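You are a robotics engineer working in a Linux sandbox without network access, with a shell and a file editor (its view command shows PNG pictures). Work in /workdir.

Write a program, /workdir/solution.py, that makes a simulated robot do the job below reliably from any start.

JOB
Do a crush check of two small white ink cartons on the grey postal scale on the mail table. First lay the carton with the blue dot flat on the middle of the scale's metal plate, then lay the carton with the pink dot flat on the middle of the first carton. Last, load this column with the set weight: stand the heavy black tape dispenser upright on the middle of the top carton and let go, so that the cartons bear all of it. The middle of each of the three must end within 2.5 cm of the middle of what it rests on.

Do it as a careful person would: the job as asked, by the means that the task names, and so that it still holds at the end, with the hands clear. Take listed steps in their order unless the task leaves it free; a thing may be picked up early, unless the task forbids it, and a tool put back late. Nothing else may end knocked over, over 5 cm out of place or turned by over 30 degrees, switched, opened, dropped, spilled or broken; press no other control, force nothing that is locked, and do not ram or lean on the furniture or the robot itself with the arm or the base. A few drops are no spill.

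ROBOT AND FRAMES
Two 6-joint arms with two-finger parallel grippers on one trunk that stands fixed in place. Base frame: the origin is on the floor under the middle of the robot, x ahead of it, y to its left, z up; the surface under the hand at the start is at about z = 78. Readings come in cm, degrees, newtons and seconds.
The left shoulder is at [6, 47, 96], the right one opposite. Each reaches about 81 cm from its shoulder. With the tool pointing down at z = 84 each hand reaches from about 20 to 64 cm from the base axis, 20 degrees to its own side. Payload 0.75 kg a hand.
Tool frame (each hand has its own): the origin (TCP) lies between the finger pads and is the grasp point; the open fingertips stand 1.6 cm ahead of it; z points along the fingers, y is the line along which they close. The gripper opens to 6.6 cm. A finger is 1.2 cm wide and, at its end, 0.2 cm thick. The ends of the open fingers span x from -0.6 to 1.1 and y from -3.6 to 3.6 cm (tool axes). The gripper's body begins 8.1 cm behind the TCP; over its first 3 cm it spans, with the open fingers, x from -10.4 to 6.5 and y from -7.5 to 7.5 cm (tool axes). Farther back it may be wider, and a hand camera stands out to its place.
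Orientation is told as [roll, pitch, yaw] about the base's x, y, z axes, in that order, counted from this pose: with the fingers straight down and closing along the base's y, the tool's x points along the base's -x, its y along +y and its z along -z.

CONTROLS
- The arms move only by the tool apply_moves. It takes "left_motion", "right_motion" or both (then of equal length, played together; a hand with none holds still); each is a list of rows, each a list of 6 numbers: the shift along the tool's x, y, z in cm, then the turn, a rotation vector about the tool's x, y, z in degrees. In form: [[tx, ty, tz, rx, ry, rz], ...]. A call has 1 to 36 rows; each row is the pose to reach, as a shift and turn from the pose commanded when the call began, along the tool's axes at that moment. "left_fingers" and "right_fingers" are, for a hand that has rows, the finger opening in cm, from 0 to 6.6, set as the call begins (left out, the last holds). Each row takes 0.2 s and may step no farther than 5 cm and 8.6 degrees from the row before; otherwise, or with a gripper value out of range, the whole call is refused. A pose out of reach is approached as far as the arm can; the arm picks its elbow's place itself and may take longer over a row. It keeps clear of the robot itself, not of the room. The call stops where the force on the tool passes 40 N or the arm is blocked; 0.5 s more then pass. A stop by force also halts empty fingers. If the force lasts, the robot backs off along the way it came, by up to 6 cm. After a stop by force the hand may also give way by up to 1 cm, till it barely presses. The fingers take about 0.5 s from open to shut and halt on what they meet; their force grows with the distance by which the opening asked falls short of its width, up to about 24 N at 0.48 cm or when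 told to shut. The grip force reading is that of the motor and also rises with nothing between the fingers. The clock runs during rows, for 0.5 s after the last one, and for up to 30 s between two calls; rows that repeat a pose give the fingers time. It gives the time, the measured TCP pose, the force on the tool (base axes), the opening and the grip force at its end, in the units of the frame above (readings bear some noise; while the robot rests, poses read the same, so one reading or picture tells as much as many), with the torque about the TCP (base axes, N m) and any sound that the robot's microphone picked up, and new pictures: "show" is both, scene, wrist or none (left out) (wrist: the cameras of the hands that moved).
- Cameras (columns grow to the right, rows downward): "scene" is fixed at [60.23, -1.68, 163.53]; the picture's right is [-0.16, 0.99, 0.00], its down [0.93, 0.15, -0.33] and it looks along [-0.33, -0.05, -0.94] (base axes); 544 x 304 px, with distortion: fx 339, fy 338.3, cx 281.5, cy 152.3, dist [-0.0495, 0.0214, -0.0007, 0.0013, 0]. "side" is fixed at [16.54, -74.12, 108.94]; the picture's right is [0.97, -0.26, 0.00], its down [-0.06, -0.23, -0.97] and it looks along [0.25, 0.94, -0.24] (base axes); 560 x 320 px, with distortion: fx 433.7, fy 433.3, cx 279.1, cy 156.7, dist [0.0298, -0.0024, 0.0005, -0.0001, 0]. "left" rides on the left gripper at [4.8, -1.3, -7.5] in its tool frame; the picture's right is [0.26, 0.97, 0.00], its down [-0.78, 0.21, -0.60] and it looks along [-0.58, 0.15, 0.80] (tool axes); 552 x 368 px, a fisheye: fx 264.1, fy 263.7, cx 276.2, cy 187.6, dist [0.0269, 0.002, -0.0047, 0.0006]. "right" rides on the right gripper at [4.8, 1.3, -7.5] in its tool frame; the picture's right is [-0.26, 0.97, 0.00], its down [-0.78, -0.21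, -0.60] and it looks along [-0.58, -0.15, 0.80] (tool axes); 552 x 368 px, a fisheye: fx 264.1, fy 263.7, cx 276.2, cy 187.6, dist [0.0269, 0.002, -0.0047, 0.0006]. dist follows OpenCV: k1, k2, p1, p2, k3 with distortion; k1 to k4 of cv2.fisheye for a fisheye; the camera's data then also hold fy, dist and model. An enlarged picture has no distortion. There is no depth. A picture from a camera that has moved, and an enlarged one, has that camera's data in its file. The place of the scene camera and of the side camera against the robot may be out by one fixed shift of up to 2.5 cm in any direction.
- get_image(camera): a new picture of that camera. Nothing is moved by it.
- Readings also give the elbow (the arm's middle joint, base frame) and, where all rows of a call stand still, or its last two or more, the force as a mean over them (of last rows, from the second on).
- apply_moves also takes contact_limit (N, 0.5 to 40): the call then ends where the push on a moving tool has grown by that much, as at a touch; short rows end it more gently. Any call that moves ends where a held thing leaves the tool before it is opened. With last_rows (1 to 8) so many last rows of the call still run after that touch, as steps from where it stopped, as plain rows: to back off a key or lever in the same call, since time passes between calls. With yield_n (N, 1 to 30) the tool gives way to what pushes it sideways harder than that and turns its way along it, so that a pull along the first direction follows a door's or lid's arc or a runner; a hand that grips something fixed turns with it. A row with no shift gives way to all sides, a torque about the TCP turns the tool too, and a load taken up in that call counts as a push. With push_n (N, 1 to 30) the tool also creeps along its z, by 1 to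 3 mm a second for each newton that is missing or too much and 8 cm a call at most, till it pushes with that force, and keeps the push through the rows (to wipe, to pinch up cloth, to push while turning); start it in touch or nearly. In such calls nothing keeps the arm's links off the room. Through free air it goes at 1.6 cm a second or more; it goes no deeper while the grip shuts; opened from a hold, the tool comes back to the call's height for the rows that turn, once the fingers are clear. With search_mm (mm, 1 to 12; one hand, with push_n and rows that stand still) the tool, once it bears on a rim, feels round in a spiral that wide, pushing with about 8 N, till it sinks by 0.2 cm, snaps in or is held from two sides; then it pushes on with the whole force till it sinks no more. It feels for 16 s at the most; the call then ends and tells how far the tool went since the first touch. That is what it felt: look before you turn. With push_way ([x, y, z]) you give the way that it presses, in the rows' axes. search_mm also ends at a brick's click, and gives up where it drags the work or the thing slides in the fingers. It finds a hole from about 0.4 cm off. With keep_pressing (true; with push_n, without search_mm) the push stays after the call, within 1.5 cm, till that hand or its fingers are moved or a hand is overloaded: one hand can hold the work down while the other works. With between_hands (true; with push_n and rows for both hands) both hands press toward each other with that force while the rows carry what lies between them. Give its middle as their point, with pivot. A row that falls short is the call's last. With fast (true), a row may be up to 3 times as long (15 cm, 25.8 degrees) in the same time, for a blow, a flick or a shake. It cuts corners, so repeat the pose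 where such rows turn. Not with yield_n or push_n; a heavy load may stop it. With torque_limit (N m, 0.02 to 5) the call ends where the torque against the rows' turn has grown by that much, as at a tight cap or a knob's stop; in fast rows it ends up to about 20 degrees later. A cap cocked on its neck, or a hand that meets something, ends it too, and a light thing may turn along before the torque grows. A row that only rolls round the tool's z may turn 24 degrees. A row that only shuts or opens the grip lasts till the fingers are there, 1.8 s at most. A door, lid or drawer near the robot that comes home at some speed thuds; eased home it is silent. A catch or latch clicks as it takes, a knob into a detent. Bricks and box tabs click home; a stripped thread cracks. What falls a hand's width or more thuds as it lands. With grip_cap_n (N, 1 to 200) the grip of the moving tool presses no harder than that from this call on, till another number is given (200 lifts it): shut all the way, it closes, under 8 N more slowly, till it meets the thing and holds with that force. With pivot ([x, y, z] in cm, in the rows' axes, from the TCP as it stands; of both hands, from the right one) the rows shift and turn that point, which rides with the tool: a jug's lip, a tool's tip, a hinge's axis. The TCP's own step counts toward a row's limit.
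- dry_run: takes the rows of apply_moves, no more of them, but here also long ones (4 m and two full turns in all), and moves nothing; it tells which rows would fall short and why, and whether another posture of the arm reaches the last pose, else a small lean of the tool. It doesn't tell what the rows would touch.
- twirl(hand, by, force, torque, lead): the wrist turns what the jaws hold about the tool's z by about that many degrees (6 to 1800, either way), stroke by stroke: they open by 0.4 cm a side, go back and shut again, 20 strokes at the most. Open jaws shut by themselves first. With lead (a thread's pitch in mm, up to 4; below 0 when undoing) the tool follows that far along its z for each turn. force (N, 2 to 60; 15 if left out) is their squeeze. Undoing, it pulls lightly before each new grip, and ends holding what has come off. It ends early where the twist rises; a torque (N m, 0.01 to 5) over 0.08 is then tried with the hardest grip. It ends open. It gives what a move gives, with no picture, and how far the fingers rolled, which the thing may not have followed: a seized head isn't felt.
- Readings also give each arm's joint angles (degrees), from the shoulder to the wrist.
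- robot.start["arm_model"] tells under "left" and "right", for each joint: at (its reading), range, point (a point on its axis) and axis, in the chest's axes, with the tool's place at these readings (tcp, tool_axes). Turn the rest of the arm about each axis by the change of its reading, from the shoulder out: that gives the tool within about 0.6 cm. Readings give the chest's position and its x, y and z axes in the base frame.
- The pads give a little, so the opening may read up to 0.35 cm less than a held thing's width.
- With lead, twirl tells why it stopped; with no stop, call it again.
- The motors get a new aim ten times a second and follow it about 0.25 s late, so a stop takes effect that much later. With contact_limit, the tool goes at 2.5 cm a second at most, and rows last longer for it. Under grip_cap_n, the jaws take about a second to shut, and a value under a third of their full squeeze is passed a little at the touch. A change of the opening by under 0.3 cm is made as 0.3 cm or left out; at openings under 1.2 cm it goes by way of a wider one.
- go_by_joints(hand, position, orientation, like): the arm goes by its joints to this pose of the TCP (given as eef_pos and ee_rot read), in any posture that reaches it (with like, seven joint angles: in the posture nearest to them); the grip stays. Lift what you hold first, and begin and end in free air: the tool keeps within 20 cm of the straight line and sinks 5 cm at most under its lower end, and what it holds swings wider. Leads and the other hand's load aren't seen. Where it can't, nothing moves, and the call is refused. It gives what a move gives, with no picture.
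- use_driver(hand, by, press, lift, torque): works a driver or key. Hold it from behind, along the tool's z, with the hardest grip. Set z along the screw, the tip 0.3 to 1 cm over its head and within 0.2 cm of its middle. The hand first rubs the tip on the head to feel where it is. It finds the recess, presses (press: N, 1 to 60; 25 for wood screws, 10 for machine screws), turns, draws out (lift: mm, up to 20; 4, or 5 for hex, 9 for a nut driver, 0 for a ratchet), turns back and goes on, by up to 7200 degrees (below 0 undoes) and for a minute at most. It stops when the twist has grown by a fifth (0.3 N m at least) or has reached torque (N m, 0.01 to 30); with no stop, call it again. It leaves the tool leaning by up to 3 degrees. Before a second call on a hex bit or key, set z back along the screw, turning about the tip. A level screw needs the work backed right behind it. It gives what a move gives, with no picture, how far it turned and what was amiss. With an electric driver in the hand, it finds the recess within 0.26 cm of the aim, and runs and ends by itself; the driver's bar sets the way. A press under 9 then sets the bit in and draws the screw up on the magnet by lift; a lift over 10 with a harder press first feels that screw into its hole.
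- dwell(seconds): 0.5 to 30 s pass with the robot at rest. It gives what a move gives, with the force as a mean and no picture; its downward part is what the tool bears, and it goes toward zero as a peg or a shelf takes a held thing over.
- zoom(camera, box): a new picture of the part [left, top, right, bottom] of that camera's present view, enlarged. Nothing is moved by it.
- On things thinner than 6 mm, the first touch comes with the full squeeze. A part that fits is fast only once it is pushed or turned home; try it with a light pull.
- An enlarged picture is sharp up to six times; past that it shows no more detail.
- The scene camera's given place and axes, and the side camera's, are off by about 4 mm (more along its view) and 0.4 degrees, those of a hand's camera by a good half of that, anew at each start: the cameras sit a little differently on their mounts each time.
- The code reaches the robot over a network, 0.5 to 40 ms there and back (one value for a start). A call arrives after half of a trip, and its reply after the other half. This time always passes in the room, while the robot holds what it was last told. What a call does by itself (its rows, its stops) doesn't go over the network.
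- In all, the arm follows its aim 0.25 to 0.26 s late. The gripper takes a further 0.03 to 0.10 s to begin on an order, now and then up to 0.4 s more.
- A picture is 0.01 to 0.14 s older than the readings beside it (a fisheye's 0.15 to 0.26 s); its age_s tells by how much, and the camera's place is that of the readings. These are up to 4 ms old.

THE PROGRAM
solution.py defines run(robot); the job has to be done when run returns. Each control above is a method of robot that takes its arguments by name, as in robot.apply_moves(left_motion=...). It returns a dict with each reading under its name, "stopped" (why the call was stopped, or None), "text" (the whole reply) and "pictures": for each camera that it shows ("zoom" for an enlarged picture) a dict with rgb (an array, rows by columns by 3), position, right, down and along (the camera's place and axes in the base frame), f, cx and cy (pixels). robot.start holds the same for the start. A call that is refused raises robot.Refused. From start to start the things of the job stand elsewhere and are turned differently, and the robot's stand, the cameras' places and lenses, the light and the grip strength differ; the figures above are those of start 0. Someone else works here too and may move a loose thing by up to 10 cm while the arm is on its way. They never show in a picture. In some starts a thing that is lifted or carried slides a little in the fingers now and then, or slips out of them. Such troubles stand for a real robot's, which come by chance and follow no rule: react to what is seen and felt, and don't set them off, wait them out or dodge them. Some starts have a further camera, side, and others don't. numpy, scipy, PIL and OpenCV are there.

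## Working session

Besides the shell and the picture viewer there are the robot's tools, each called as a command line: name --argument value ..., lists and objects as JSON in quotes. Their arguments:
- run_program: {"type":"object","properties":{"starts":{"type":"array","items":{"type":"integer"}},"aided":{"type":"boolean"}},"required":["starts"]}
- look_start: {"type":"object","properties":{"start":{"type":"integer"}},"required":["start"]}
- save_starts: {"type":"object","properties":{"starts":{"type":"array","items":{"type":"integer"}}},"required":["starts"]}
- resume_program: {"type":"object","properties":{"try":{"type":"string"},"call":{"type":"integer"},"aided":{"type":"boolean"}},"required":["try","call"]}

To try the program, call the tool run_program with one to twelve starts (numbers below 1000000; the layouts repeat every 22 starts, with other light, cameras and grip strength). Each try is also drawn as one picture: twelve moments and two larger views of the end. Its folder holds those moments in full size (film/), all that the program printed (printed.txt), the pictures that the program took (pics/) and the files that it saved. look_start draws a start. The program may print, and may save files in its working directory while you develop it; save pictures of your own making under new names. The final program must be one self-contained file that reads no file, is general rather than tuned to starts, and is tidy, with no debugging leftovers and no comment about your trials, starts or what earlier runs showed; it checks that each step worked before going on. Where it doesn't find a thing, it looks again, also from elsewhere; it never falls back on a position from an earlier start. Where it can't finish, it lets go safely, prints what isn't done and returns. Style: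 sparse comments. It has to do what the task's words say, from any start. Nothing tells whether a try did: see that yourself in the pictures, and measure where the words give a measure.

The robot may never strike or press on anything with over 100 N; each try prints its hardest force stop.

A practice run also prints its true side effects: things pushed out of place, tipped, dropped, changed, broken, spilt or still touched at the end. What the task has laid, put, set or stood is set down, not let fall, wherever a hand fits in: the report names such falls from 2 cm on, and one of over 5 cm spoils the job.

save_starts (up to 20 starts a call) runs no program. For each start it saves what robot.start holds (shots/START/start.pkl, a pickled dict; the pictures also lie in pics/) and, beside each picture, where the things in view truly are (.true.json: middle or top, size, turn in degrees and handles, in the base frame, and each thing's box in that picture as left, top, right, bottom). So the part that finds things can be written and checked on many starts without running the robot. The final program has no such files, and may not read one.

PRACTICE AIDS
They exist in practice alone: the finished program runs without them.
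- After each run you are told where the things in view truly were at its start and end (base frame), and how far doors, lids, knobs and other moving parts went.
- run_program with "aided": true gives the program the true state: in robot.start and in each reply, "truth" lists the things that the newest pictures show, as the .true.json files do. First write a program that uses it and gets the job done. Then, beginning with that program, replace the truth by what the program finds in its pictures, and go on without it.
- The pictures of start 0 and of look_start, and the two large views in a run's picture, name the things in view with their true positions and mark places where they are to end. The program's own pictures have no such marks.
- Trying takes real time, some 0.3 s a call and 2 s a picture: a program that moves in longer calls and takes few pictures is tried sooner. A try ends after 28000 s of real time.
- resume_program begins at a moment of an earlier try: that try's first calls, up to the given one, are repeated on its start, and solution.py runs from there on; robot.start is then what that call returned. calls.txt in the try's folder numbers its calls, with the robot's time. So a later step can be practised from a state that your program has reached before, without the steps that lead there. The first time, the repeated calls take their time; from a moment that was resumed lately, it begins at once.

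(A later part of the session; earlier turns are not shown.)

```bash
cd /workdir; cat src/g_*.py
```

```text
# ---------------------------------------------------------------- the job

WORK_AREA = (24, 70, -48, 38)
FROM_SCENE = (5, 5, 0.7, 0.7, 0.7, 20)
FROM_HAND = (5, 5, 1.5, 3, 3, 20)


def turned_like(thing, T, like):
    """A carton looks the same from both ends."""
    return T @ flat(0, 0, 0, 180) if isinstance(thing, Carton) and T[:3, 0] @ like[:3, 0] < 0 else T


class Job:
    def __init__(self, robot):
        self.link, self.room = Link(robot), Room()
        self.arms = [Arm(self.link, side) for side in ("left", "right")]
        self.scene, self.scene_shift = View(robot.start["pictures"]["scene"]), np.eye(4)
        self.stacker, self.plate, self.move, self.failed = None, None, None, []

    # -- getting about

    def drawn_in(self, arm, T, points):
        """The pose, moved as far as needed into reach and off the machines."""
        T = pose((min(0, self.room.back - 1.5 - apply(T, points)[:, 0].max()), 0, 0)) @ T
        for _ in range(3):
            stretch = arm.stretch(T)
            T = pose(unit(stretch * (1, 1, 0)) * min(0, REACH - np.linalg.norm(stretch))) @ T
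        return T

    def crossing(self, arm, target):
        """Both ends of the lowest clear level way from above the tool to above the target."""
        points, droop = arm.open_hand, 0
        if arm.load:
            points, droop = np.vstack([points, apply(arm.held, arm.load.hull(2))]), 1.0 * arm.load.heavy
        for level in np.arange(max(arm.tool[2, 3], target[2, 3]), 115, 0.5):
            start, end = (self.drawn_in(arm, raised(T, level - T[2, 3]), points) for T in (arm.upright, target))
            swept = np.vstack([apply(T, points) for T in between(start, end, np.linspace(0, 1, 3 + int(apart(start, end) / 2)))])
            if swept[:, 2].min() > TABLE + 1.4 and self.room.distance(swept - UP * droop, arm.load).min() > 2.2:
                return [start, end]
        raise Setback(f"no clear way for the {arm.side} hand")

    def travel(self, arm, target):
        way = self.crossing(arm, target)
        if arm.load is None:
            arm.move(way + [self.drawn_in(arm, target, arm.open_hand)], 3.5)
            return
        if way[0][2, 3] > arm.tool[2, 3] + 0.5 and not arm.rise(way[0]):
            raise Setback(f"the {arm.side} arm does not get the {arm.load.name} up")
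        arm.check_grip()
        arm.move(way[1:], 2.0)
        arm.check_grip()

    def hover(self, arm, hold, thing):
        """Go above and behind a hold, where the hand's camera has the whole thing in view."""
        height = thing.look_height + 5
        back = unit(hold[:3, 0] * (1, 1, 0)) * (1.5 + height * np.hypot(*hold[:2, 2]) / abs(hold[2, 2]))
        T = pose(back + UP * height) @ level_shift(thing.pose, pose(apply(hold, TIP))) @ hold
        while self.room.distance(apply(T, arm.open_hand)).min() < 2:
            T = raised(T, 1)
        self.work_with(arm)
        self.travel(arm, T)

    def park(self, arms):
        for arm in arms:
            rest = fingers_at(25, 45 * np.sign(arm.shoulder[1]), 103, 0, 0)
            if apart(arm.tool, rest) > 5:
                arm.anchor()
                high = self.drawn_in(arm, raised(arm.tool, max(0, 101 - arm.tool[2, 3])), arm.open_hand)
                arm.move([high, rest], 4)

    def work_with(self, arm):
        self.park([other for other in self.arms if other is not arm])
        arm.anchor()

    # -- looking

    def spot(self, view, thing, area):
        """A sure sighting of the thing within the area, on the table or on another thing; or None."""
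        places = [(area, TABLE)]
        if thing is not self.room.scale:
            places += [(round_about(other.pose, other.size[0] / 2 + 3), other.top()[2, 3]) for other in self.room.bearers(thing)]
        best = None
        for place, z in sorted(places, key=lambda place: 0 if thing.pose is None else abs(place[1] - thing.pose[2, 3])):
            seen = search(view, thing, place, z, FROM_HAND if view.near else FROM_SCENE)
            if seen and seen.quality > (best.quality if best else thing.sure):
                best = seen
                if best.quality > thing.sure + 0.15:
                    break
        return best

    def scene_view(self, points):
        """The scene camera's view, enlarged round the points."""
        view = View(self.link.picture("scene", self.scene.box_round(apply(inv(self.scene_shift), points), 0)))
        view.move(self.scene_shift)
        return view

    def overviews(self):
        """Sets of views of the table: first from the scene camera, then from the hands."""
        x0, x1, y0, y1 = WORK_AREA
        self.park(self.arms)
        views = [self.scene_view(box_points((x0, y, TABLE), (x1, y + 42, TABLE + 6), 99)) for y in np.linspace(y0, y1 - 42, 3)]
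        yield views
        left, right = self.arms
        for arm, x, y, heading in ((left, 32, 0, -10), (left, 40, 16, -20), (right, 32, -20, 0), (right, 42, -8, 20),
                                   (right, 44, -28, 10), (right, 22, -16, 20), (left, 22, 6, -25), (left, 28, 24, -10)):
            self.work_with(arm)
            self.travel(arm, fingers_at(x, y, 99, heading, 0))
            yield [arm.look()]

    def resting(self, view, thing, T):
        """Where a thing seen from afar must be on its line of sight to rest on something."""
        if thing is self.room.scale:
            return levelled(T, TABLE)
        sight = T[:3, 3] - view.position
        for z in sorted([TABLE] + [other.top()[2, 3] for other in self.room.bearers(thing)], reverse=True):
            point = view.position + sight * (z - view.position[2]) / sight[2]
            if abs(self.room.floor(thing, point) - z) < 0.5:
                return flat(*point, yaw_of(T))
        return levelled(T, TABLE)

    def survey(self, needed):
        """Look for all lost things till the needed ones are found."""
        for views in self.overviews():
            for thing in self.room.things:
                sightings = [(seen, view) for view in views if thing.lost and (seen := self.spot(view, thing, WORK_AREA))]
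                if sightings:
                    seen, view = max(sightings, key=lambda pair: pair[0].quality * pair[0].shown)
                    self.room.found(thing, self.resting(view, thing, seen.pose))
            if not any(thing.lost for thing in needed):
                return
        raise Setback("not found: " + ", ".join(thing.name for thing in needed if thing.lost))

    def find_plate(self):
        """Measure the scale from close by, which also tells the scene camera's true place."""
        room, scale = self.room, self.room.scale
        arm = min(self.arms, key=lambda arm: np.linalg.norm(arm.shoulder - scale.pose[:3, 3]))
        room.bound()
        self.work_with(arm)
        for x, z in ((-13, 17), (-15, 21), (-10, 20)):
            self.travel(arm, scale.pose @ fingers_at(x, 0, z, 0, 0))
            view = arm.look()
            seen = self.spot(view, scale, scale.surroundings(12))
            if seen and apart(seen.pose, scale.pose) < 7:
                break
        else:
            scale.lost = True
            raise Setback("the scale is not where it seemed to be")
        measured = levelled(arm.straighten(view, seen.pose, yaw_of(scale.pose)))
        shift = level_shift(measured, scale.pose)
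        self.scene_shift = shift @ self.scene_shift
        for thing in room.others(scale):
            thing.pose = shift @ thing.pose
        scale.pose, self.plate, self.stacker = measured, measured, arm
        room.bound()

    @staticmethod
    def measured(arm, view, thing, seen):
        """The pose of a thing seen from close by. It corrects the hand's error at the same time."""
        T = turned_like(thing, seen.pose, thing.pose)
        unmoved = apart(T, thing.pose) < 2.5 and abs(wrapped(yaw_of(T) - yaw_of(thing.pose))) < 9
        T = arm.straighten(view, T, yaw_of(thing.pose) if unmoved else None)
        return T if tilt_of(T) > 7 else levelled(T)

    def sight(self, view, thing):
        """A sure sighting of the thing near its last place, level or leaning; or None."""
        seen = self.spot(view, thing, thing.surroundings(14))
        if isinstance(thing, Carton) and (seen is None or seen.quality < thing.certain):
            aslant = search_aslant(view, thing, thing.surroundings(6), thing.pose[2, 3] + 1)
            if aslant and aslant.quality > (seen.quality if seen else thing.sure) + 0.1:
                return aslant
        return seen

    def inspect(self, arm, thing):
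        """Find the thing from the hand above it, and its neighbours in the same picture."""
        room, view = self.room, arm.look()
        seen = self.sight(view, thing)
        if seen is None or seen.quality < 0.7:
            # An enlarged picture is exposed for what it shows.
            closer = self.sight(arm.look(apply((seen or thing).pose, thing.hull())), thing)
            seen = max(filter(None, (seen, closer)), key=lambda seen: seen.quality, default=None)
        if seen is None or (apart(seen.pose, thing.pose) > 4 and seen.quality < 0.7):
            thing.lost = True
            raise Setback(f"the {thing.name} is not where it was")
        thing.pose, thing.fell = self.measured(arm, view, thing, seen), False
        scale = room.scale
        bare = view.without(apply(other.pose, other.hull()) for other in room.others(scale))
        plate = max((fit(bare, scale, guess, guess, (1, 1, 0.3, 0.7, 0.7, 2)) for guess in near(scale.pose)[:3]),
                    key=lambda plate: round(plate.rim, 1))
        over = thing in room.above(scale)
        if plate.shown > (0.15 if over else 0.3) and plate.rim > 0.75 and apart(plate.pose, scale.pose) < 2.5:
            room.correct(scale, levelled(plate.pose), but=thing)
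        elif over and plate.shown > 0.15 and plate.rim < 0.5:
            scale.lost = thing.lost = True
        for other in room.loose():
            if other is not thing and not other.lost and apart(other.pose, thing.pose) < 22 and not room.above(other):
                self.refresh(view, other)

    @staticmethod
    def refresh(view, thing):
        seen = fit(view, thing, thing.pose, thing.pose, (1, 1, 0.3, 0.7, 0.7, 2))
        if seen.shown > 0.6 and seen.quality < thing.sure:
            seen = search(view, thing, thing.surroundings(12), thing.pose[2, 3], (5, 5, 0.5, 1, 1, 20))
        if seen and seen.shown > 0.3 and seen.quality > thing.sure + 0.1:
            thing.pose = levelled(turned_like(thing, seen.pose, thing.pose))

    @staticmethod
    def measure_load(arm):
        """Find where the held thing now sits in the fingers. False if the picture doesn't tell."""
        thing = arm.load
        for enlarged in (None, apply(arm.tool @ arm.held, thing.hull())):
            view = arm.look(enlarged)
            for turns, least in (((0,), 0.5), ((12, -12, 25, -25), 0.75)):
                guesses = [raised(arm.tool @ pose(turn=(0, turn, 0)) @ arm.held, -slid)
                           for turn in turns for slid in np.arange(0, thing.lip - 0.5, 0.7)]
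                seen = best_fit(view, thing, guesses, (1, 1, 1, 3, 3, 2))
                if seen and seen.quality > least:
                    arm.held = pinched(inv(arm.tool) @ seen.pose)
                    return True
        return False

    def check_support(self, support):
        """See from the scene camera whether what is to bear the held thing has been moved."""
        x0, x1, y0, y1 = area = support.surroundings(14)
        z = support.pose[2, 3]
        view = self.scene_view(np.vstack([box_points((x0, y0, z), (x1, y1, z + 3), 99), apply(support.pose, 1.6 * support.hull())]))
        seen = search(view, support, area, z, FROM_SCENE)
        if seen and seen.quality > support.sure and apart(self.resting(view, support, seen.pose), support.pose) > 1.8:
            support.lost = self.room.scale.lost = True
            raise Setback(f"the {support.name} has been moved")

    # -- handling

    def planner(self, arms):
        return Planner(self.room, arms, self.stacker, self.failed)

    def plan(self, arm=None):
        """The next move, by the arm that is already there unless the other does it much better."""
        move = self.planner(self.arms).next_move()
        if move is None:
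            for thing in self.room.loose():
                thing.lost = not self.room.above(thing)
            raise Setback(f"no way to take the {self.room.loose()[0].name}")
        if arm not in (None, move.arm):
            own = self.planner([arm]).next_move()
            if own and own.cost < move.cost + 2.5:
                return own
        return move

    def approach(self):
        """Bring a hand over the next thing, and settle the move by what is seen from there."""
        move = self.plan()
        for _ in range(4):
            arm, thing = move.arm, move.thing
            hold = thing.pose @ move.grip
            self.failed.append(hold)
            self.hover(arm, hold, thing)
            self.inspect(arm, thing)
            self.failed.pop()
            if not self.room.loose():
                return None
            move = self.plan(arm)
            if move.arm is arm and move.thing is thing and apart(thing.pose @ move.grip, hold) < 5:
                return move
        raise Setback(f"no steady view of the {thing.name}")

    def line_up(self, move):
        """Measure the thing from just above the hold. Gives the tool's pose at the hold."""
        arm, thing = move.arm, move.thing
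        above = thing.off(thing.pose @ move.grip, thing.look_height)
        arm.move(self.crossing(arm, raised(above, 2)) + [above], 1.5)
        arm.settle(above, (0.5, 0.3, 0.5))
        view = arm.look(apply(thing.pose, thing.hull()))
        seen = best_fit(view, thing, near(thing.pose), (2, 2, 1, 2, 2, 4))
        if seen is None or seen.quality < thing.sure or apart(seen.pose, thing.pose) > 1.2:
            self.failed.append(thing.pose @ move.grip)
            raise Setback(f"the {thing.name} has shifted")
        thing.pose = self.measured(arm, view, thing, seen)
        return thing.pose @ move.grip

    def take(self, move):
        arm, thing, target = move.arm, move.thing, self.line_up(move)
        lip = thing.lip - apply(move.grip, TIP)[2]
        arm.settle(thing.off(target, lip + 0.8), (0.4, 0.12, 0.4))
        for height in np.arange(lip - 0.9, -1, -1.4).clip(0):
            arm.move([thing.off(target, height)], 0.6, learn=height > 0)
            if (arm.tool - target)[:3, 3] @ thing.pose[:3, 2] - height > 0.65:
                self.failed.append(target)
                raise Setback(f"the fingers are held up at the {thing.name}")
        arm.settle(target, (0.4, 0.25, 0.25), 2)
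        held = pinched(inv(arm.tool) @ thing.pose)
        arm.fingers(0)
        if not arm.grips():
            self.failed.append(target)
            raise Setback(f"the fingers missed the {thing.name}")
        arm.load, arm.held, arm.unloaded_lag, self.move = thing, held, arm.lag.copy(), move
        if not self.lift(arm):
            self.lower_and_let_go(arm)
            self.failed.append(target)
            raise Setback(f"the {thing.name} is too heavy for the {arm.side} arm there")
        arm.check_grip()
        self.measure_load(arm)
        if arm.holds_barely() or tilt_of(inv(held) @ arm.held) > 10:
            self.lower_and_let_go(arm)
            raise Setback(f"the {thing.name} has slid in the fingers")

    def lift(self, arm):
        """Raise the load a little. It is first slid clear of the machines and, if heavy, near enough to the shoulder."""
        thing = arm.load
        hold = self.room.way_out(thing, thing.pose) @ arm.tool
        if apart(hold, arm.tool) > 0.3:
            arm.move([hold], 0.7, learn=False)
        outward = flat(0, 0, 0, arm.bearing(hold[:3, 3]))[:3, 0]
        for _ in range(3):
            if thing.heavy and arm.lever(hold) > arm.strength:
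                slides = list(self.planner([arm]).slides(arm, thing, hold @ arm.held, inv(arm.held)))
                if slides:
                    hold, arm.lag = max(slides, key=lambda slide: slide[0])[1] @ hold, arm.unloaded_lag.copy()
                    arm.move([raised(hold, 0.3)], 0.7, learn=False)
            arm.lag = arm.unloaded_lag + thing.heavy * arm.heavy_lag
            # Going a little outward keeps the frictions of shoulder and elbow from adding up in the force reading.
            if arm.rise(pose(1.8 * UP + 0.3 * outward) @ hold):
                return True
            arm.strength = min(arm.strength, arm.lever(hold)) - 2
        return False

    def set_down(self, move):
        arm, thing, room = move.arm, move.thing, self.room
        support = room.support(thing) if move.kind == "stack" else None
        goal, height = move.goal, 2.6 if support and thing.heavy else 1.8
        if support:
            room.correct(room.scale, self.plate, but=thing)
            goal = flat(*support.top()[:3, 3], yaw_of(goal))
            self.travel(arm, pose((-11, -11 * np.sign(arm.shoulder[1]), height)) @ arm.holding(goal))
            self.check_support(support)
            if thing.heavy and self.measure_load(arm) and arm.holds_barely():
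                move.tries += 2
                raise Setback(f"the {thing.name} has slid in the fingers")
        self.travel(arm, raised(arm.holding(goal), height))
        if not self.land(arm, goal):
            for other in [support] if support else room.loose():
                other.lost = other is not thing
            move.goal = levelled(thing.pose)
            raise Setback(f"the place for the {thing.name} is not as it was seen")
        down = arm.tool
        self.let_go(arm)
        if support:
            self.hover(arm, down, thing)
            self.inspect(arm, thing)
            self.scene_shift = level_shift(room.scale.pose, self.plate) @ self.scene_shift
            self.plate = room.scale.pose

    def land(self, arm, goal):
        """Lower the load onto the goal. False if nothing bears it at that height."""
        thing = arm.load
        clear = 1.2 if self.measure_load(arm) else thing.lip - 0.6
        down = arm.holding(goal)
        clear += goal[2, 3] - apply(down @ arm.held, thing.hull())[:, 2].min()
        gap = arm.tool[2, 3] - down[2, 3]
        if thing.heavy:
            clear = min(clear, gap)
        if clear > 0.7:
            arm.move([raised(down, max(clear, gap)), raised(down, clear)], 0.7)
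            arm.settle(raised(down, clear), (0.3, 0.3, 9), 3)
        if not arm.touch_down(down, 2.0):
            return False
        return (arm.tool[2, 3] < down[2, 3] + 1.1 or not self.measure_load(arm)
                or arm.tool[2, 3] < arm.holding(goal)[2, 3] + 1.1)

    def let_go(self, arm):
        thing, rests = arm.load, levelled(arm.tool @ arm.held)
        arm.lag = arm.unloaded_lag
        arm.ease()
        arm.fingers(FULL_OPEN)
        thing.pose, thing.fell, arm.load = levelled(rests, self.room.floor(thing, rests[:3, 3])), False, None
        arm.move([raised(arm.tool, thing.look_height)], 0.7)

    def pull(self, move):
        arm, thing, target = move.arm, move.thing, self.line_up(move)
        self.failed.append(target)
        arm.fingers(0)
        arm.move([raised(target, 1.2)], 0.7)
        arm.settle(raised(target, 1.2), (0.2, 0.2, 0.3), 3)
        touches = arm.touch_down(target, 0.6)
        pressing = raised(target, arm.tool[2, 3] - target[2, 3] - (0.7 if touches else 0.2))
        shift = level_shift(move.goal, thing.pose)
        arm.move([shift @ pressing], 0.6, learn=False)
        thing.pose = shift @ thing.pose
        arm.move([raised(arm.tool, 4)], 1)
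        arm.fingers(FULL_OPEN)

    def put_aside(self, arm):
        """Set the load on free table, right below if there is room."""
        thing, room, tries = arm.load, self.room, self.move.tries
        thing.pose = levelled(arm.tool @ arm.held)
        free = room.distance(apply(levelled(thing.pose, TABLE), thing.hull(1.5)), thing).min() > 1 and thing.pose[0, 3] > room.front + 3
        move = None if free or tries > 5 else self.planner([arm]).relay(thing, room.support(thing), {arm: [(inv(arm.held), 0)]})
        if move is None:
            self.lower_and_let_go(arm)
        else:
            self.move, move.tries = move, max(tries, 3)
            self.set_down(move)

    def lower_and_let_go(self, arm):
        thing, down = arm.load, arm.holding(levelled(arm.tool @ arm.held, TABLE))
        for _ in range(8):
            with suppress(Setback):
                arm.touch_down(down, 2.5)
                break
        self.let_go(arm)
        thing.fell = True

    # -- the whole

    def advance(self):
        """Do one step. True when the column stands."""
        room, move = self.room, self.move
        if move and move.arm.load:
            move.tries += 1
            if move.tries < 3 and (move.kind != "stack" or room.seated(room.support(move.thing))):
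                self.set_down(move)
            else:
                self.put_aside(move.arm)
        if room.scale.lost or self.plate is None:
            self.plate = None
            self.survey([room.scale])
            self.find_plate()
        if any(thing.lost for thing in room.layers):
            self.survey(room.layers)
        move = self.approach() if room.loose() else None
        if move is None:
            return True
        print(f"{move.kind}: {move.thing.name}, {move.arm.side} hand")
        if move.kind == "pull":
            self.pull(move)
        else:
            self.take(move)
            self.set_down(move)
        return False

    def recover(self):
        """Get the hands into free air, knowing what they hold."""
        for arm in self.arms:
            thing = arm.load
            if thing and not arm.grips():
                if arm.pinches():
                    self.lower_and_let_go(arm)
                thing.pose, thing.lost, thing.fell = levelled(arm.tool @ arm.held, TABLE), True, True
                arm.load, arm.lag = None, arm.unloaded_lag
            if arm.load is None and arm.pinches():
                arm.fingers(FULL_OPEN)
            if arm.tool[2, 3] < 99 and not (arm.load and arm.load.heavy):
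                arm.move([self.drawn_in(arm, raised(arm.upright, 2 if arm.load else 6), arm.open_hand)], 1.0)
                arm.anchor()
            if arm.load is None and arm.read("opening") < FULL_OPEN - 0.1:
                arm.fingers(FULL_OPEN)

    def work(self):
        trouble, setbacks = False, 0
        for _ in range(40):
            try:
                if trouble:
                    self.recover()
                trouble = False
                if self.advance():
                    return
            except Setback as setback:
                print(setback)
                trouble, setbacks = True, setbacks + 1
                if setbacks > 14:
                    return

    def finish(self):
        """Empty the hands, take them clear and tell how far the job got."""
        steps = [self.recover] if self.room.loose() else []
        for arm in self.arms:
            steps += [lambda arm=arm: arm.load and self.put_aside(arm), lambda arm=arm: arm.load and self.lower_and_let_go(arm),
                      lambda arm=arm: arm.load or self.park([arm])]
        for step in steps:
            try:
                step()
            except Setback as setback:
                print(setback)
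        loose = self.room.loose()
        print("not done: " + ", ".join(f"the {thing.name} is not in place" for thing in loose) if loose else "done")


def run(robot):
    job = Job(robot)
    try:
        job.work()
    finally:
        job.finish()
```

```bash
cd /workdir; cat src/e_*.py src/f_*.py
```

```text
# ---------------------------------------------------------------- arms

FULL_OPEN = 6.6
WRIST = 20.0
REACH = 58.5
MOST_LAG = 4.8


class Setback(Exception):
    """A step did not work out. The job goes on from what is seen next."""


def tool_pose(position, orientation):
    return pose(position, Rotation.from_euler("xyz", orientation, degrees=True).as_rotvec(degrees=True)) @ TOOL_DOWN


def pinched(T):
    """A thing's pose in the tool's frame, made square and central between the shut fingers."""
    x, y = unit(T[:3, 0] * (1, 0, 1)), unit(T[:3, 1] * (0, 1, 0))
    return np.vstack([np.c_[x, y, np.cross(x, y), T[:3, 3] * (1, 0, 1)], (0, 0, 0, 1)])


def finger_points(side, opening, levels, across=2):
    """Points round one finger, at levels measured up from its tip."""
    return [(x, side * (opening / 2 + y), TIP[2] - u) for u in levels
            for x in np.linspace(-0.15 - 0.33 * u, 0.85 + 0.33 * u, across)
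            for y in (0.085 * u, min(0.22 + 0.43 * u, 2.7))]


class Fingertips(Thing):
    """The outline of the open fingertips in the hand's own camera."""
    reaches = (0.5, 0.4, 0.3, 0.2, 0.1, 0.05)

    def edges(self, eye):
        lines = [("rim", (-1.12, 3.555, -1.445), (-0.13, 3.3, 1.555), (-1, -1, 0), 0.2),
                 ("mark", (-0.13, 3.3, 1.555), (0.82, 3.3, 1.555), (0, 0, 1), 0.12),
                 ("rim", (0.85, 3.5, 1.555), (1.45, 4.79, -1.445), (1, 1, 0), 0.2)]
        edges = []
        for mirror in np.array([(1, 1, 1), (1, -1, 1)], float):
            for name, a, b, outward, spacing in lines:
                points, tangents = along([a * mirror, b * mirror], spacing)
                edges.append(Edges(name, points, tangents, np.tile(outward * mirror, (len(points), 1)), DARKER))
        return edges


class Link:
    """The robot, with its newest readings."""

    def __init__(self, robot):
        self.robot, self.now = robot, dict(robot.start)

    def call(self, name, **arguments):
        try:
            reply = getattr(self.robot, name)(**arguments)
        except self.robot.Refused as refusal:
            raise Setback(f"{name} was refused: {refusal}") from None
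        self.now.update(reply)
        return reply

    def picture(self, camera, box=None):
        if box:
            return self.call("zoom", camera=camera, box=box)["pictures"]["zoom"]
        return self.call("get_image", camera=camera)["pictures"][camera]


class Arm:
    """One arm.

    Its joints stick, so every command leads each joint by the lag last seen on it.
    The hand is turned from its reading by `error`, which the pictures tell.
    The shoulder can raise a heavy load up to a lever of `strength`, and lower it from farther out.
    """
    joints = [0, 1, 3, 4, 5, 6]
    heavy_lag = np.array([[0, -1.4, -0.5, 0, -0.1, 0], [0, -0.5, -0.1, 0, 0, 0]])

    def __init__(self, link, side):
        self.link, self.side = link, side
        model = link.now["arm_model"][side]
        chest = np.array(link.now["chest position"])
        self.zero = np.array(model["at"])[self.joints]
        self.pivots = np.array(model["point"])[self.joints] + chest
        self.axes = unit(np.array(model["axis"])[self.joints])
        self.tcp = np.array(model["tcp"]) + chest
        self.shoulder = self.pivots[1]
        self.error, self.strength = np.zeros(6), 53.0
        self.aim, self.aim_known = self.reading, False
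        self.lag = np.array([[-0.2, -1.6, -0.5, -0.2, -0.4, -0.3], [0.2, 0.6, 0.6, 0.2, 0.3, 0.2]])
        self.mount, self.mount_quality = np.eye(4), 0.0
        self.lens = View(link.now["pictures"][side])
        self.lens.move(inv(self.reading))
        self.white = self.lens.white
        lens_y = self.lens.position[1]
        self.body = np.vstack([box_points((-2, -7.5, -10), (2, 7.5, -7.1)),
                               box_points((3.9, lens_y - 1.4, -9.6), (6.5, lens_y + 1.4, -7.3)),
                               box_points((-11.3, -2.5, -13.4), (-4, 2.5, -9.2), 2),
                               box_points((-3.5, -3.5, -22), (3.5, 3.5, -10), 4)])
        self.open_hand, self.shut_hand = (
            np.vstack([self.body] + [finger_points(s, opening, np.arange(0, 7.1, 0.5), 4) for s in (-1, 1)])
            for opening in (FULL_OPEN, 0))
        self.load, self.held, self.unloaded_lag = None, None, self.lag

    def read(self, name):
        return self.link.now[f"{self.side}_{name}"]

    @property
    def reading(self):
        return tool_pose(self.read("eef_pos"), self.read("ee_rot"))

    @property
    def tool(self):
        return nudged(self.reading, self.error)

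    @property
    def angles(self):
        return np.array(self.read("joint angles"))[self.joints]

    def bearing(self, point):
        return np.degrees(np.arctan2(point[1] - self.shoulder[1], point[0] - self.shoulder[0]))

    def stretch(self, T):
        """From the shoulder to the wrist, with the tool at T."""
        return T[..., :3, 3] - WRIST * T[..., :3, 2] @ pose(turn=self.error[3:])[:3, :3] - self.shoulder

    def lever(self, T):
        """How far out from the shoulder the weight of hand and load acts, with the tool at T."""
        return sum(np.linalg.norm(way[..., :2], axis=-1) for way in (self.stretch(T), T[..., :3, 3] - self.shoulder)) / 2

    def spare(self, T):
        """Reach left over with the tool at T; negative also where the wrist would be wound too far."""
        stretch = self.stretch(T)
        wound = (unit(stretch[..., :2]) * unit(-T[..., :2, 0])).sum(-1) < -0.15
        return np.where(wound, -99, REACH - np.linalg.norm(stretch, axis=-1))

    def holding(self, T):
        """The tool's pose that has the load at T, as nearly as the hand may lean."""
        tool = T @ inv(self.held)
        return leaning(tool, np.clip(pitch_of(tool), 0, 40))

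    @property
    def upright(self):
        """The tool's pose here, with any load level."""
        return self.holding(levelled(self.tool @ self.held)) if self.load else self.tool

    def jacobian(self, angles):
        T, pivots, axes = np.eye(4), [], []
        for pivot, axis, angle in zip(self.pivots, self.axes, angles - self.zero):
            pivots.append(apply(T, pivot))
            axes.append(T[:3, :3] @ axis)
            T = T @ pose(pivot, axis * angle) @ pose(-pivot)
        return np.vstack([np.radians(np.cross(axes, apply(T, self.tcp) - pivots)).T, np.transpose(axes)])

    @staticmethod
    def in_joints(J, step):
        return np.linalg.solve(J.T @ J + 1e-5 * np.eye(6), J.T @ step)

    def anchor(self):
        """Make the commanded pose known exactly. Only in free air."""
        if self.aim_known:
            return
        position = np.add(self.read("eef_pos"), UP).round(2).tolist()
        orientation = list(self.read("ee_rot"))
        try:
            reply = self.link.call("go_by_joints", hand=self.side, position=position, orientation=orientation,
                                   like=list(self.read("joint angles")))
        except Setback:
            return
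        self.aim, self.aim_known = tool_pose(position, orientation), not reply["stopped"]

    def slack(self):
        return self.in_joints(self.jacobian(self.angles), difference(self.aim, self.reading))

    def send(self, poses, **options):
        for k in range(0, len(poses), 36):
            part = poses[k:k + 36]
            rows = [np.r_[D[:3, 3], turn_of(D)].tolist() for D in inv(self.aim) @ np.array(part)]
            reply = self.link.call("apply_moves", **{f"{self.side}_motion": rows}, **options)
            self.aim = part[-1]
            if reply["stopped"] or "as far as the arm can" in reply["text"]:
                self.aim, self.aim_known = self.reading, False
                raise Setback(f"the {self.side} arm " + ("was stopped" if reply["stopped"] else "fell short"))

    def follow(self, path, learn=True):
        """Take the tool through the path's poses, one a row."""
        angles, here, slack = self.angles, self.reading, self.slack().clip(-MOST_LAG, MOST_LAG)
        J, poses, run = self.jacobian(angles), [], np.zeros(6)
        for T in (nudged(T, -self.error) for T in path):
            step = self.in_joints(J, difference(T, here))
            rising, moving = step > 0, abs(step) > 0.04
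            lead = np.where(rising, np.maximum(self.lag[1], slack), np.minimum(self.lag[0], slack))
            slack = np.where(moving, lead, slack)
            if not poses:
                poses.append(nudged(here, J @ slack))
            run = np.where(moving, np.where(run * step > 0, run, 0) + step, run)
            angles, here = angles + step, T
            J = self.jacobian(angles)
            poses.append(nudged(T, J @ slack))
        before = self.angles
        self.send(self.in_short_rows(poses + poses[-1:]))
        if learn:
            if self.tool[2, 3] > path[-1][2, 3] + 0.9 and self.read("ft_force")[2] > 10:
                raise Setback(f"the {self.side} hand has met something")
            slack = self.slack()
            for j in np.flatnonzero((abs(run) > 0.15) & (abs(self.angles - before) > 0.15)):
                way = int(run[j] > 0)
                change = 0.7 * (slack[j] - self.lag[way, j])
                self.lag[way, j] += change
                self.lag[1 - way, j] += 0.4 * change
            self.lag = np.sort(self.lag.clip(-MOST_LAG, MOST_LAG), 0)

    def in_short_rows(self, poses):
        rows, last = [], self.aim
        for T in poses:
            step = difference(T, last)
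            n = int(max(np.linalg.norm(step[:3]) / 4.5, np.linalg.norm(step[3:]) / 8)) + 1
            rows += between(last, T, np.arange(1, n + 1) / n)
            last = T
        return rows

    def move(self, targets, pace, learn=True):
        """Straight moves at about `pace` cm a row, each eased at both ends."""
        path = [self.tool]
        for target in targets:
            step = difference(target, path[-1])
            n = int(max(np.linalg.norm(step[:3]) / pace, np.linalg.norm(step[3:]) / (2 * pace))) + 1
            t = np.arange(1, n + 1) / n
            if n > 3:
                t = np.arange(1, n + 3) / (n + 2)
                t = 0.5 * t + 0.25 * (1 - np.cos(np.pi * t))
            path += between(path[-1], target, t)
        self.follow(path[1:], learn)

    def miss(self, target):
        """How far the fingertips are from where the target has them, in the target's axes."""
        return apply(inv(target) @ self.tool, TIP) - TIP

    def settle(self, target, within, tries=4):
        for _ in range(tries):
            if (abs(self.miss(target)) < within).all() and np.linalg.norm(difference(target, self.tool)[3:]) < 1.5:
                return
            self.move([target], 0.7)

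    def rise(self, target):
        """Go up to a pose. False if the arm stays well below it."""
        for _ in range(2):
            self.move([target], 0.7 if target[2, 3] < self.tool[2, 3] + 3 else 1.5)
            if self.tool[2, 3] > target[2, 3] - 0.6:
                return True
        return self.tool[2, 3] > target[2, 3] - 1.0

    def touch_down(self, target, deepest):
        """Lower the tool in small steps to the target and beyond, till it is held up. False if it never is."""
        height, free = self.tool[2, 3] - target[2, 3], []
        while height > -deepest:
            height -= 0.4
            self.follow([raised(target, height)], learn=False)
            behind, force = self.tool[2, 3] - target[2, 3] - height, self.read("ft_force")[2]
            if behind > 0.75 or (behind > 0.3 and free and force > max(free) + 2.5):
                return True
            if behind < 0.2:
                free.append(force)
        return False

    def ease(self):
        """Take the strain off the joints where they stand."""
        self.send(self.in_short_rows([nudged(self.reading, self.jacobian(self.angles) @ self.lag.mean(0))]))

    def fingers(self, opening):
        self.send([self.aim] * 5, **{f"{self.side}_fingers": opening})

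    def grips(self):
        return 5.2 < self.read("opening") < 6.3 and self.read("grip_force") > 8

    def check_grip(self):
        if not self.grips():
            raise Setback(f"the {self.load.name} has slipped")

    def holds_barely(self):
        return apply(inv(self.held), TIP)[2] > self.load.lip - (2.1 if self.load.heavy else 0.9)

    def pinches(self):
        return self.read("opening") > 0.8 and self.read("grip_force") > 8

    def look(self, points=None):
        """A view from the hand, enlarged round the points if any are given."""
        box = None
        if points is not None:
            tips = [(0, -4.5, 0), (0, 4.5, 0), (-1, 0, 0)]
            box = self.lens.box_round(np.vstack([apply(inv(self.tool), points), tips]))
        view = View(self.link.picture(self.side, box), True, self.white if box or self.load else None)
        self.white = view.white
        reading, opening = self.reading, self.read("opening")
        if opening > FULL_OPEN - 0.1 and self.mount_quality < 0.95:
            tips = fit(view, Fingertips("fingertips"), reading @ self.mount, reading, (0.3, 0.3, 0.3, 0.02, 0.02, 0.02))
            if tips.quality > max(0.7, self.mount_quality):
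                self.mount, self.mount_quality = inv(reading) @ tips.pose, tips.quality
        view.move(self.tool @ inv(reading @ self.mount))
        view.hide_fingers(self.tool, opening)
        return view

    def straighten(self, view, seen, yaw=None):
        """Learn the hand's error from a thing seen that stands level, at a known yaw if one is given."""
        level = flat(*seen[:3, 3], yaw_of(seen) if yaw is None else yaw)
        before = self.tool
        error = np.r_[0, 0, 0, turn_of(level @ inv(seen) @ pose(turn=self.error[3:]))]
        if np.linalg.norm(error[3:5]) < 11:
            self.error = np.r_[error[:5], error[5].clip(-8, 8)]
        change = self.tool @ inv(before)
        view.move(change)
        return change @ seen


# ---------------------------------------------------------------- planning

class Room:
    """What is known of the table. The machines behind the scale count as one wall."""

    def __init__(self):
        self.scale = Scale("scale")
        self.layers = [Carton("blue carton", (-1.0, 0.0, 1.0)), Carton("pink carton", (1.0, -1.0, 0.0)),
                       Dispenser("tape dispenser")]
        self.things = [self.scale] + self.layers
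        self.front, self.back = 29.0, 62.0

    def bound(self):
        x = self.scale.pose[0, 3]
        self.front, self.back = x - 22, x + 12

    def others(self, thing=None):
        return [other for other in self.things if other is not thing and other.pose is not None]

    def distance(self, points, skip=None):
        """From each point to the nearest thing, or to the robot's own platform."""
        platform = box_distance(points, (-50, -70, 0), (18, 70, 84))
        return np.min([platform] + [other.distance(apply(inv(other.pose), points)) for other in self.others(skip)], 0)

    def clearance(self, points, skip=None):
        return min(self.distance(points, skip).min(), self.back - points[:, 0].max())

    def margin(self, points):
        """How far the points stay within the free strip of table beside the scale."""
        return np.minimum(self.back - points[..., 0], points[..., 1] - self.scale.pose[1, 3] + 38).min(-1)

    def way_out(self, thing, at):
        """The shift that draws a thing out from under the machines' handles."""
        return pose((min(0, self.back - 2 - apply(at, thing.hull())[:, 0].max()), 0, 0))

    def support(self, thing):
        return self.things[self.things.index(thing) - 1]

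    def bearers(self, thing):
        """The things on which this one may have come to rest."""
        return [other for other in self.others(thing) if not (other.lost or isinstance(other, Dispenser))]

    def floor(self, thing, point):
        return max([TABLE] + [other.top()[2, 3] for other in self.bearers(thing) if other.under(point)])

    def above(self, thing):
        """What lies on a thing, topmost first."""
        def covers(other):
            points = apply(inv(thing.pose) @ other.pose, other.hull(1.5))
            return points[:, 2].mean() > thing.size[2] and (abs(points[:, :2]) < np.divide(thing.size[:2], 2)).all(1).any()

        return sorted(filter(covers, self.others(thing)), key=lambda other: -other.pose[2, 3])

    def correct(self, thing, T, but=None):
        """Give a thing a better pose; what lies on it goes along."""
        for other in self.above(thing):
            if other is not but:
                other.pose = T @ inv(thing.pose) @ other.pose
        thing.pose = T

    def found(self, thing, T):
        if thing is self.scale and thing.pose is not None:
            self.correct(thing, T)
        thing.pose, thing.lost = T, False

    def seated(self, thing):
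        """Whether a thing stands as it should, and all under it too."""
        if thing is self.scale:
            return not thing.lost
        support = self.support(thing)
        return (not (thing.lost or thing.fell) and self.seated(support) and tilt_of(thing.pose) < 7
                and apart(thing.pose, support.pose) < (2.3 if thing.heavy or self.above(thing) else 1.7)
                and abs(thing.pose[2, 3] - support.top()[2, 3]) < 1.2)

    def loose(self):
        return [thing for thing in self.layers if not self.seated(thing)]


class Move:
    """A thing taken with `grip`, the tool's pose on it, and carried or pulled to `goal`."""

    def __init__(self, kind, arm, thing, grip, goal, cost):
        self.kind, self.arm, self.thing, self.grip, self.goal, self.cost = kind, arm, thing, grip, goal, cost
        self.tries = 0


def cheapest(moves):
    return min((move for move in moves if move and move.cost < np.inf), key=lambda move: move.cost, default=None)


def one_per_lean(holds):
    """The cheapest hold for each direction of the tool, cheapest first."""
    best = {}
    for grip, cost in sorted(holds, key=lambda hold: hold[1]):
        best.setdefault(tuple(grip[:3, 2].round(2)), (grip, cost))
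    return list(best.values())


class Planner:
    """Chooses the next move: onto the column, or first to a place from which that can be done."""

    def __init__(self, room, arms, stacker, failed):
        self.room, self.arms, self.stacker, self.failed = room, arms, stacker, failed

    def next_move(self):
        room = self.room
        thing, *rest = room.loose()
        middle = room.support(thing).top()[:3, 3]
        for other in sorted(rest, key=lambda other: -other.pose[2, 3]):
            if other in room.above(thing) or other.distance(apply(inv(other.pose), [middle]))[0] < thing.size[0] / 2 + 3:
                return self.relay(other, away_from=thing)
        move = self.stack(thing, thing.pose) if self.stacker in self.arms else None
        if move is None or move.cost > 2.5:
            move = cheapest([move, self.relay(thing)])
        if move is None or move.cost > 4:
            move = cheapest([move, self.pull(thing)])
        for other in sorted(rest, key=lambda other: apart(other.pose, thing.pose)):
            if move is None and apart(other.pose, thing.pose) < 20:
                move = self.relay(other, away_from=thing)
        return move

    def cost(self, arm, thing, T, hand, margin=0.6):
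        gap = self.room.clearance(apply(T, hand), thing) - margin if arm.spare(T) > 0 else 0
        if gap <= 0:
            return np.inf
        failures = sum(apart(T, F) < 1 and np.linalg.norm(difference(T, F)[3:]) < 6 for F in self.failed)
        return self.strain(arm, thing, T) + 1.5 * max(0, 0.8 - gap) + failures

    @staticmethod
    def strain(arm, thing, T):
        short = np.maximum(0, thing.spare - arm.spare(T))
        return 0.3 * short + 2.5 * np.maximum(0, short - 0.55 * thing.spare) + 0.3 * Planner.overload(arm, thing, T)

    @staticmethod
    def overload(arm, thing, T):
        return 0.3 * thing.heavy * np.maximum(0, arm.lever(T) - arm.strength + 2.5)

    def slides(self, arm, thing, at, grip):
        """Shifts along the table that bring a heavy thing to where the arm can lift it, each with its clearance."""
        room, T = self.room, at @ grip
        hull = apply(at, thing.hull(2.5))
        least = min(1.5, room.distance(hull, thing).min() - 0.1)
        for turn in (0, -15, 15, -30, 30, -45, 45) if at[2, 3] < TABLE + 1.5 else ():
            length = (arm.lever(T) - arm.strength + 1) / np.cos(np.radians(turn))
            way = flat(0, 0, 0, arm.bearing(T[:3, 3]) + turn)[:3, 0]
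            shifts = [pose(-s * way) for s in np.linspace(0, length, 5)[1:]]
            end = apply(shifts[-1], hull)
            if end[:, 0].mean() < room.front + 3 or room.margin(end) < min(1.5, room.margin(hull)):
                continue
            gap = min(room.distance(apply(shift, hull), thing).min() for shift in shifts)
            if gap > least and all(self.cost(arm, thing, shift @ T, arm.open_hand, 0.3) < np.inf for shift in shifts):
                yield min(gap, 3.5), shifts[-1]

    def grips(self, arm, thing, at):
        """The ways in which an arm can take the thing at a pose, with their costs."""
        out = self.room.way_out(thing, at)
        for grip, cost in thing.holds:
            if (arm.spare(at @ grip) > 0 and thing.distance(apply(grip, arm.body)).min() > 0.6
                    and apply(at @ grip, arm.open_hand)[:, 2].min() > apply(at, thing.hull())[:, 2].min()):
                total = cost + self.cost(arm, thing, at @ grip, arm.open_hand) + self.overload(arm, thing, at @ grip)
                if out[0, 3] < 0 and self.room.distance(apply(out @ at @ grip, arm.open_hand), thing).min() < 0.3:
                    total += 2
                excess = thing.heavy * (arm.lever(at @ grip) - arm.strength)
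                if total < np.inf and excess > 0 and not any(self.slides(arm, thing, at, grip)):
                    total += 1 + excess if excess < 3 else np.inf
                if total < np.inf:
                    yield grip, total

    def stack(self, thing, at):
        arm, support = self.stacker, self.room.support(thing)
        top = support.top()[:3, 3]
        yaw = arm.bearing(top) if support is self.room.scale else yaw_of(support.pose)
        return cheapest(Move("stack", arm, thing, grip, goal, cost + self.cost(arm, thing, goal @ grip, arm.body))
                        for grip, cost in self.grips(arm, thing, at) for goal in (flat(*top, yaw), flat(*top, yaw + 180)))

    def spots(self, thing, away_from):
        """Free places on the table beside the scale, with a cost for crowding."""
        room, middle = self.room, self.room.scale.pose[1, 3]
        spots = np.array([flat(x, y, TABLE, yaw) for x in np.arange(room.front + 4.5, room.back - 6, 2)
                          for y in np.arange(middle - 33, middle - 11, 1.5) for yaw in range(-180, 180, 15)])
        points = np.einsum("sij,pj->spi", spots[:, :3, :3], thing.hull(2.5)) + spots[:, None, :3, 3]
        gap = np.minimum(room.distance(points, thing).min(1), room.margin(points))
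        if away_from:
            gap = np.minimum(gap, away_from.distance(apply(inv(away_from.pose), points)).min(1) - 5)
        free = gap > 2.2
        overhang = room.front - points[free, :, 0].min(1)
        return spots[free], 0.5 * np.maximum(0, 4 - gap[free]) + 0.1 * np.maximum(0, overhang + 1)

    def relay(self, thing, away_from=None, takes=None):
        """Put a thing on a free place: one from which it can be stacked, or at need any away from another thing."""
        takes = takes or {arm: list(self.grips(arm, thing, thing.pose)) for arm in self.arms}
        if not any(takes.values()):
            return None
        spots, crowding = self.spots(thing, away_from)
        later = np.min([cost + self.strain(self.stacker, thing, spots @ grip) + self.overload(self.stacker, thing, spots @ grip)
                        for grip, cost in one_per_lean(thing.holds)], 0)
        turn = abs(wrapped(np.degrees(np.arctan2(spots[:, 1, 0], spots[:, 0, 0])) - yaw_of(thing.pose)))
        way = np.linalg.norm(spots[:, :2, 3] - thing.pose[:2, 3], axis=1)
        effort = 1.2 + crowding + 0.005 * turn + 0.02 * way
        moves = []
        for arm, holds in takes.items():
            for grip, cost in one_per_lean(holds)[:4]:
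                for k in np.argsort(effort + later + self.strain(arm, thing, spots @ grip))[:4]:
                    then = self.stack(thing, spots[k])
                    total = cost + effort[k] + self.cost(arm, thing, spots[k] @ grip, arm.open_hand)
                    total += then.cost if then else 5 if away_from else np.inf
                    moves.append(Move("relay", arm, thing, grip, spots[k], total))
        return cheapest(moves)

    def hooks(self, thing, side):
        """Ways to set the shut fingertips just over the top edge on one side of a carton, cheapest first."""
        at = levelled(thing.pose) @ flat(0, 0, thing.size[2], side)
        depth, width = thing.size[:2] if side % 180 == 0 else thing.size[1::-1]
        hooks = []
        for arm, share, turn, pitch in product(self.arms, (0, -0.3, 0.3), (0, -22, 22, -42, 42), (20, 33, 45)):
            T = at @ fingers_at(depth / 2 + 1, share * width, 0, turn, pitch)
            cost = self.cost(arm, thing, raised(T, -0.4), arm.shut_hand, 0.1) + 0.012 * (pitch + abs(turn)) + abs(share)
            if cost < np.inf and self.cost(arm, thing, raised(T, thing.look_height), arm.open_hand, 0.1) < np.inf:
                hooks.append((cost, T, arm))
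        return sorted(hooks, key=lambda hook: hook[0])

    def pull(self, thing):
        """Draw a carton by its top edge to where it can be taken, or toward the open table."""
        if not isinstance(thing, Carton):
            return None
        room, start = self.room, thing.pose
        hull = apply(start, thing.hull(1.5))
        least = min(2.5, room.distance(hull, thing).min() - 0.1)
        open_table = flat(room.front + 9, room.scale.pose[1, 3] - 22, TABLE, 0)
        moves = []
        for side, longest in ((0, 6.5), (90, 4), (180, 6.5), (270, 4)):
            hooks = self.hooks(thing, side)[:4]
            for turn, length in product((0, -30, 30), (longest / 2, longest)) if hooks else ():
                way = flat(0, 0, 0, yaw_of(start) + side + turn)[:3, 0]
                shifts = [pose(-s * way) for s in np.linspace(0, length, 5)[1:]]
                if apply(shifts[-1], hull)[:, 0].min() < room.front or any(
                        room.distance(apply(shift, hull), thing).min() < least for shift in shifts):
                    continue
                goal = shifts[-1] @ start
                then = self.stack(thing, goal)
                later = min([6 + 0.2 * apart(goal, open_table), then.cost if then else np.inf]
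                            + [3 + cost for arm in self.arms for _, cost in self.grips(arm, thing, goal)])
                for cost, T, arm in hooks:
                    if all(self.cost(arm, thing, shift @ T, arm.shut_hand, 0.1) < np.inf for shift in shifts):
                        moves.append(Move("pull", arm, thing, inv(start) @ T, goal, 1.2 + cost + later + 0.01 * abs(turn)))
                        break
        return cheapest(moves)
```

```bash
cd /workdir; cat dev/ex.sh; cat runs/030_start115/printed.txt; ls runs/030_start115; wc -l runs/030_start115/log.txt
```

```text
#!/bin/sh
# ex.sh RUN START pattern nth before after
f=/workdir/runs/$(printf %03d $1)_start$2/log.txt
n=$(grep -n "$3" $f | sed -n "$4p" | cut -d: -f1); a=$((n-$5)); [ $a -lt 1 ] && a=1
sed -n "$a,$((n+$6))p" $f | sed -E 's/ +/ /g; s/\[ /[/g; s/ \]/]/g; s/\(the readings.*//; s/; the commanded.*//; s/tape dispenser/disp/g; s/ carton//g; s/ mount.*//; s/ lag \[.*//; s/stopped in row/STOP/; s/: the force on.*/ F/; s/\{.camera.: //; s/, .box.*//' | cut -c1-140
stack: blue carton, left hand
relay: pink carton, right hand
no way to take the blue carton
no way to take the blue carton
no way to take the blue carton
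no way to take the blue carton
no way to take the blue carton
no way to take the blue carton
no way to take the blue carton
no way to take the blue carton
no way to take the blue carton
no way to take the blue carton
no way to take the blue carton
no way to take the blue carton
no way to take the blue carton
no way to take the blue carton
no way to take the blue carton
not done: the blue carton is not in place, the pink carton is not in place, the tape dispenser is not in place
calls.txt
film
film.png
log.txt
pics
printed.txt
solution.py
views.pkl
560 runs/030_start115/log.txt
```

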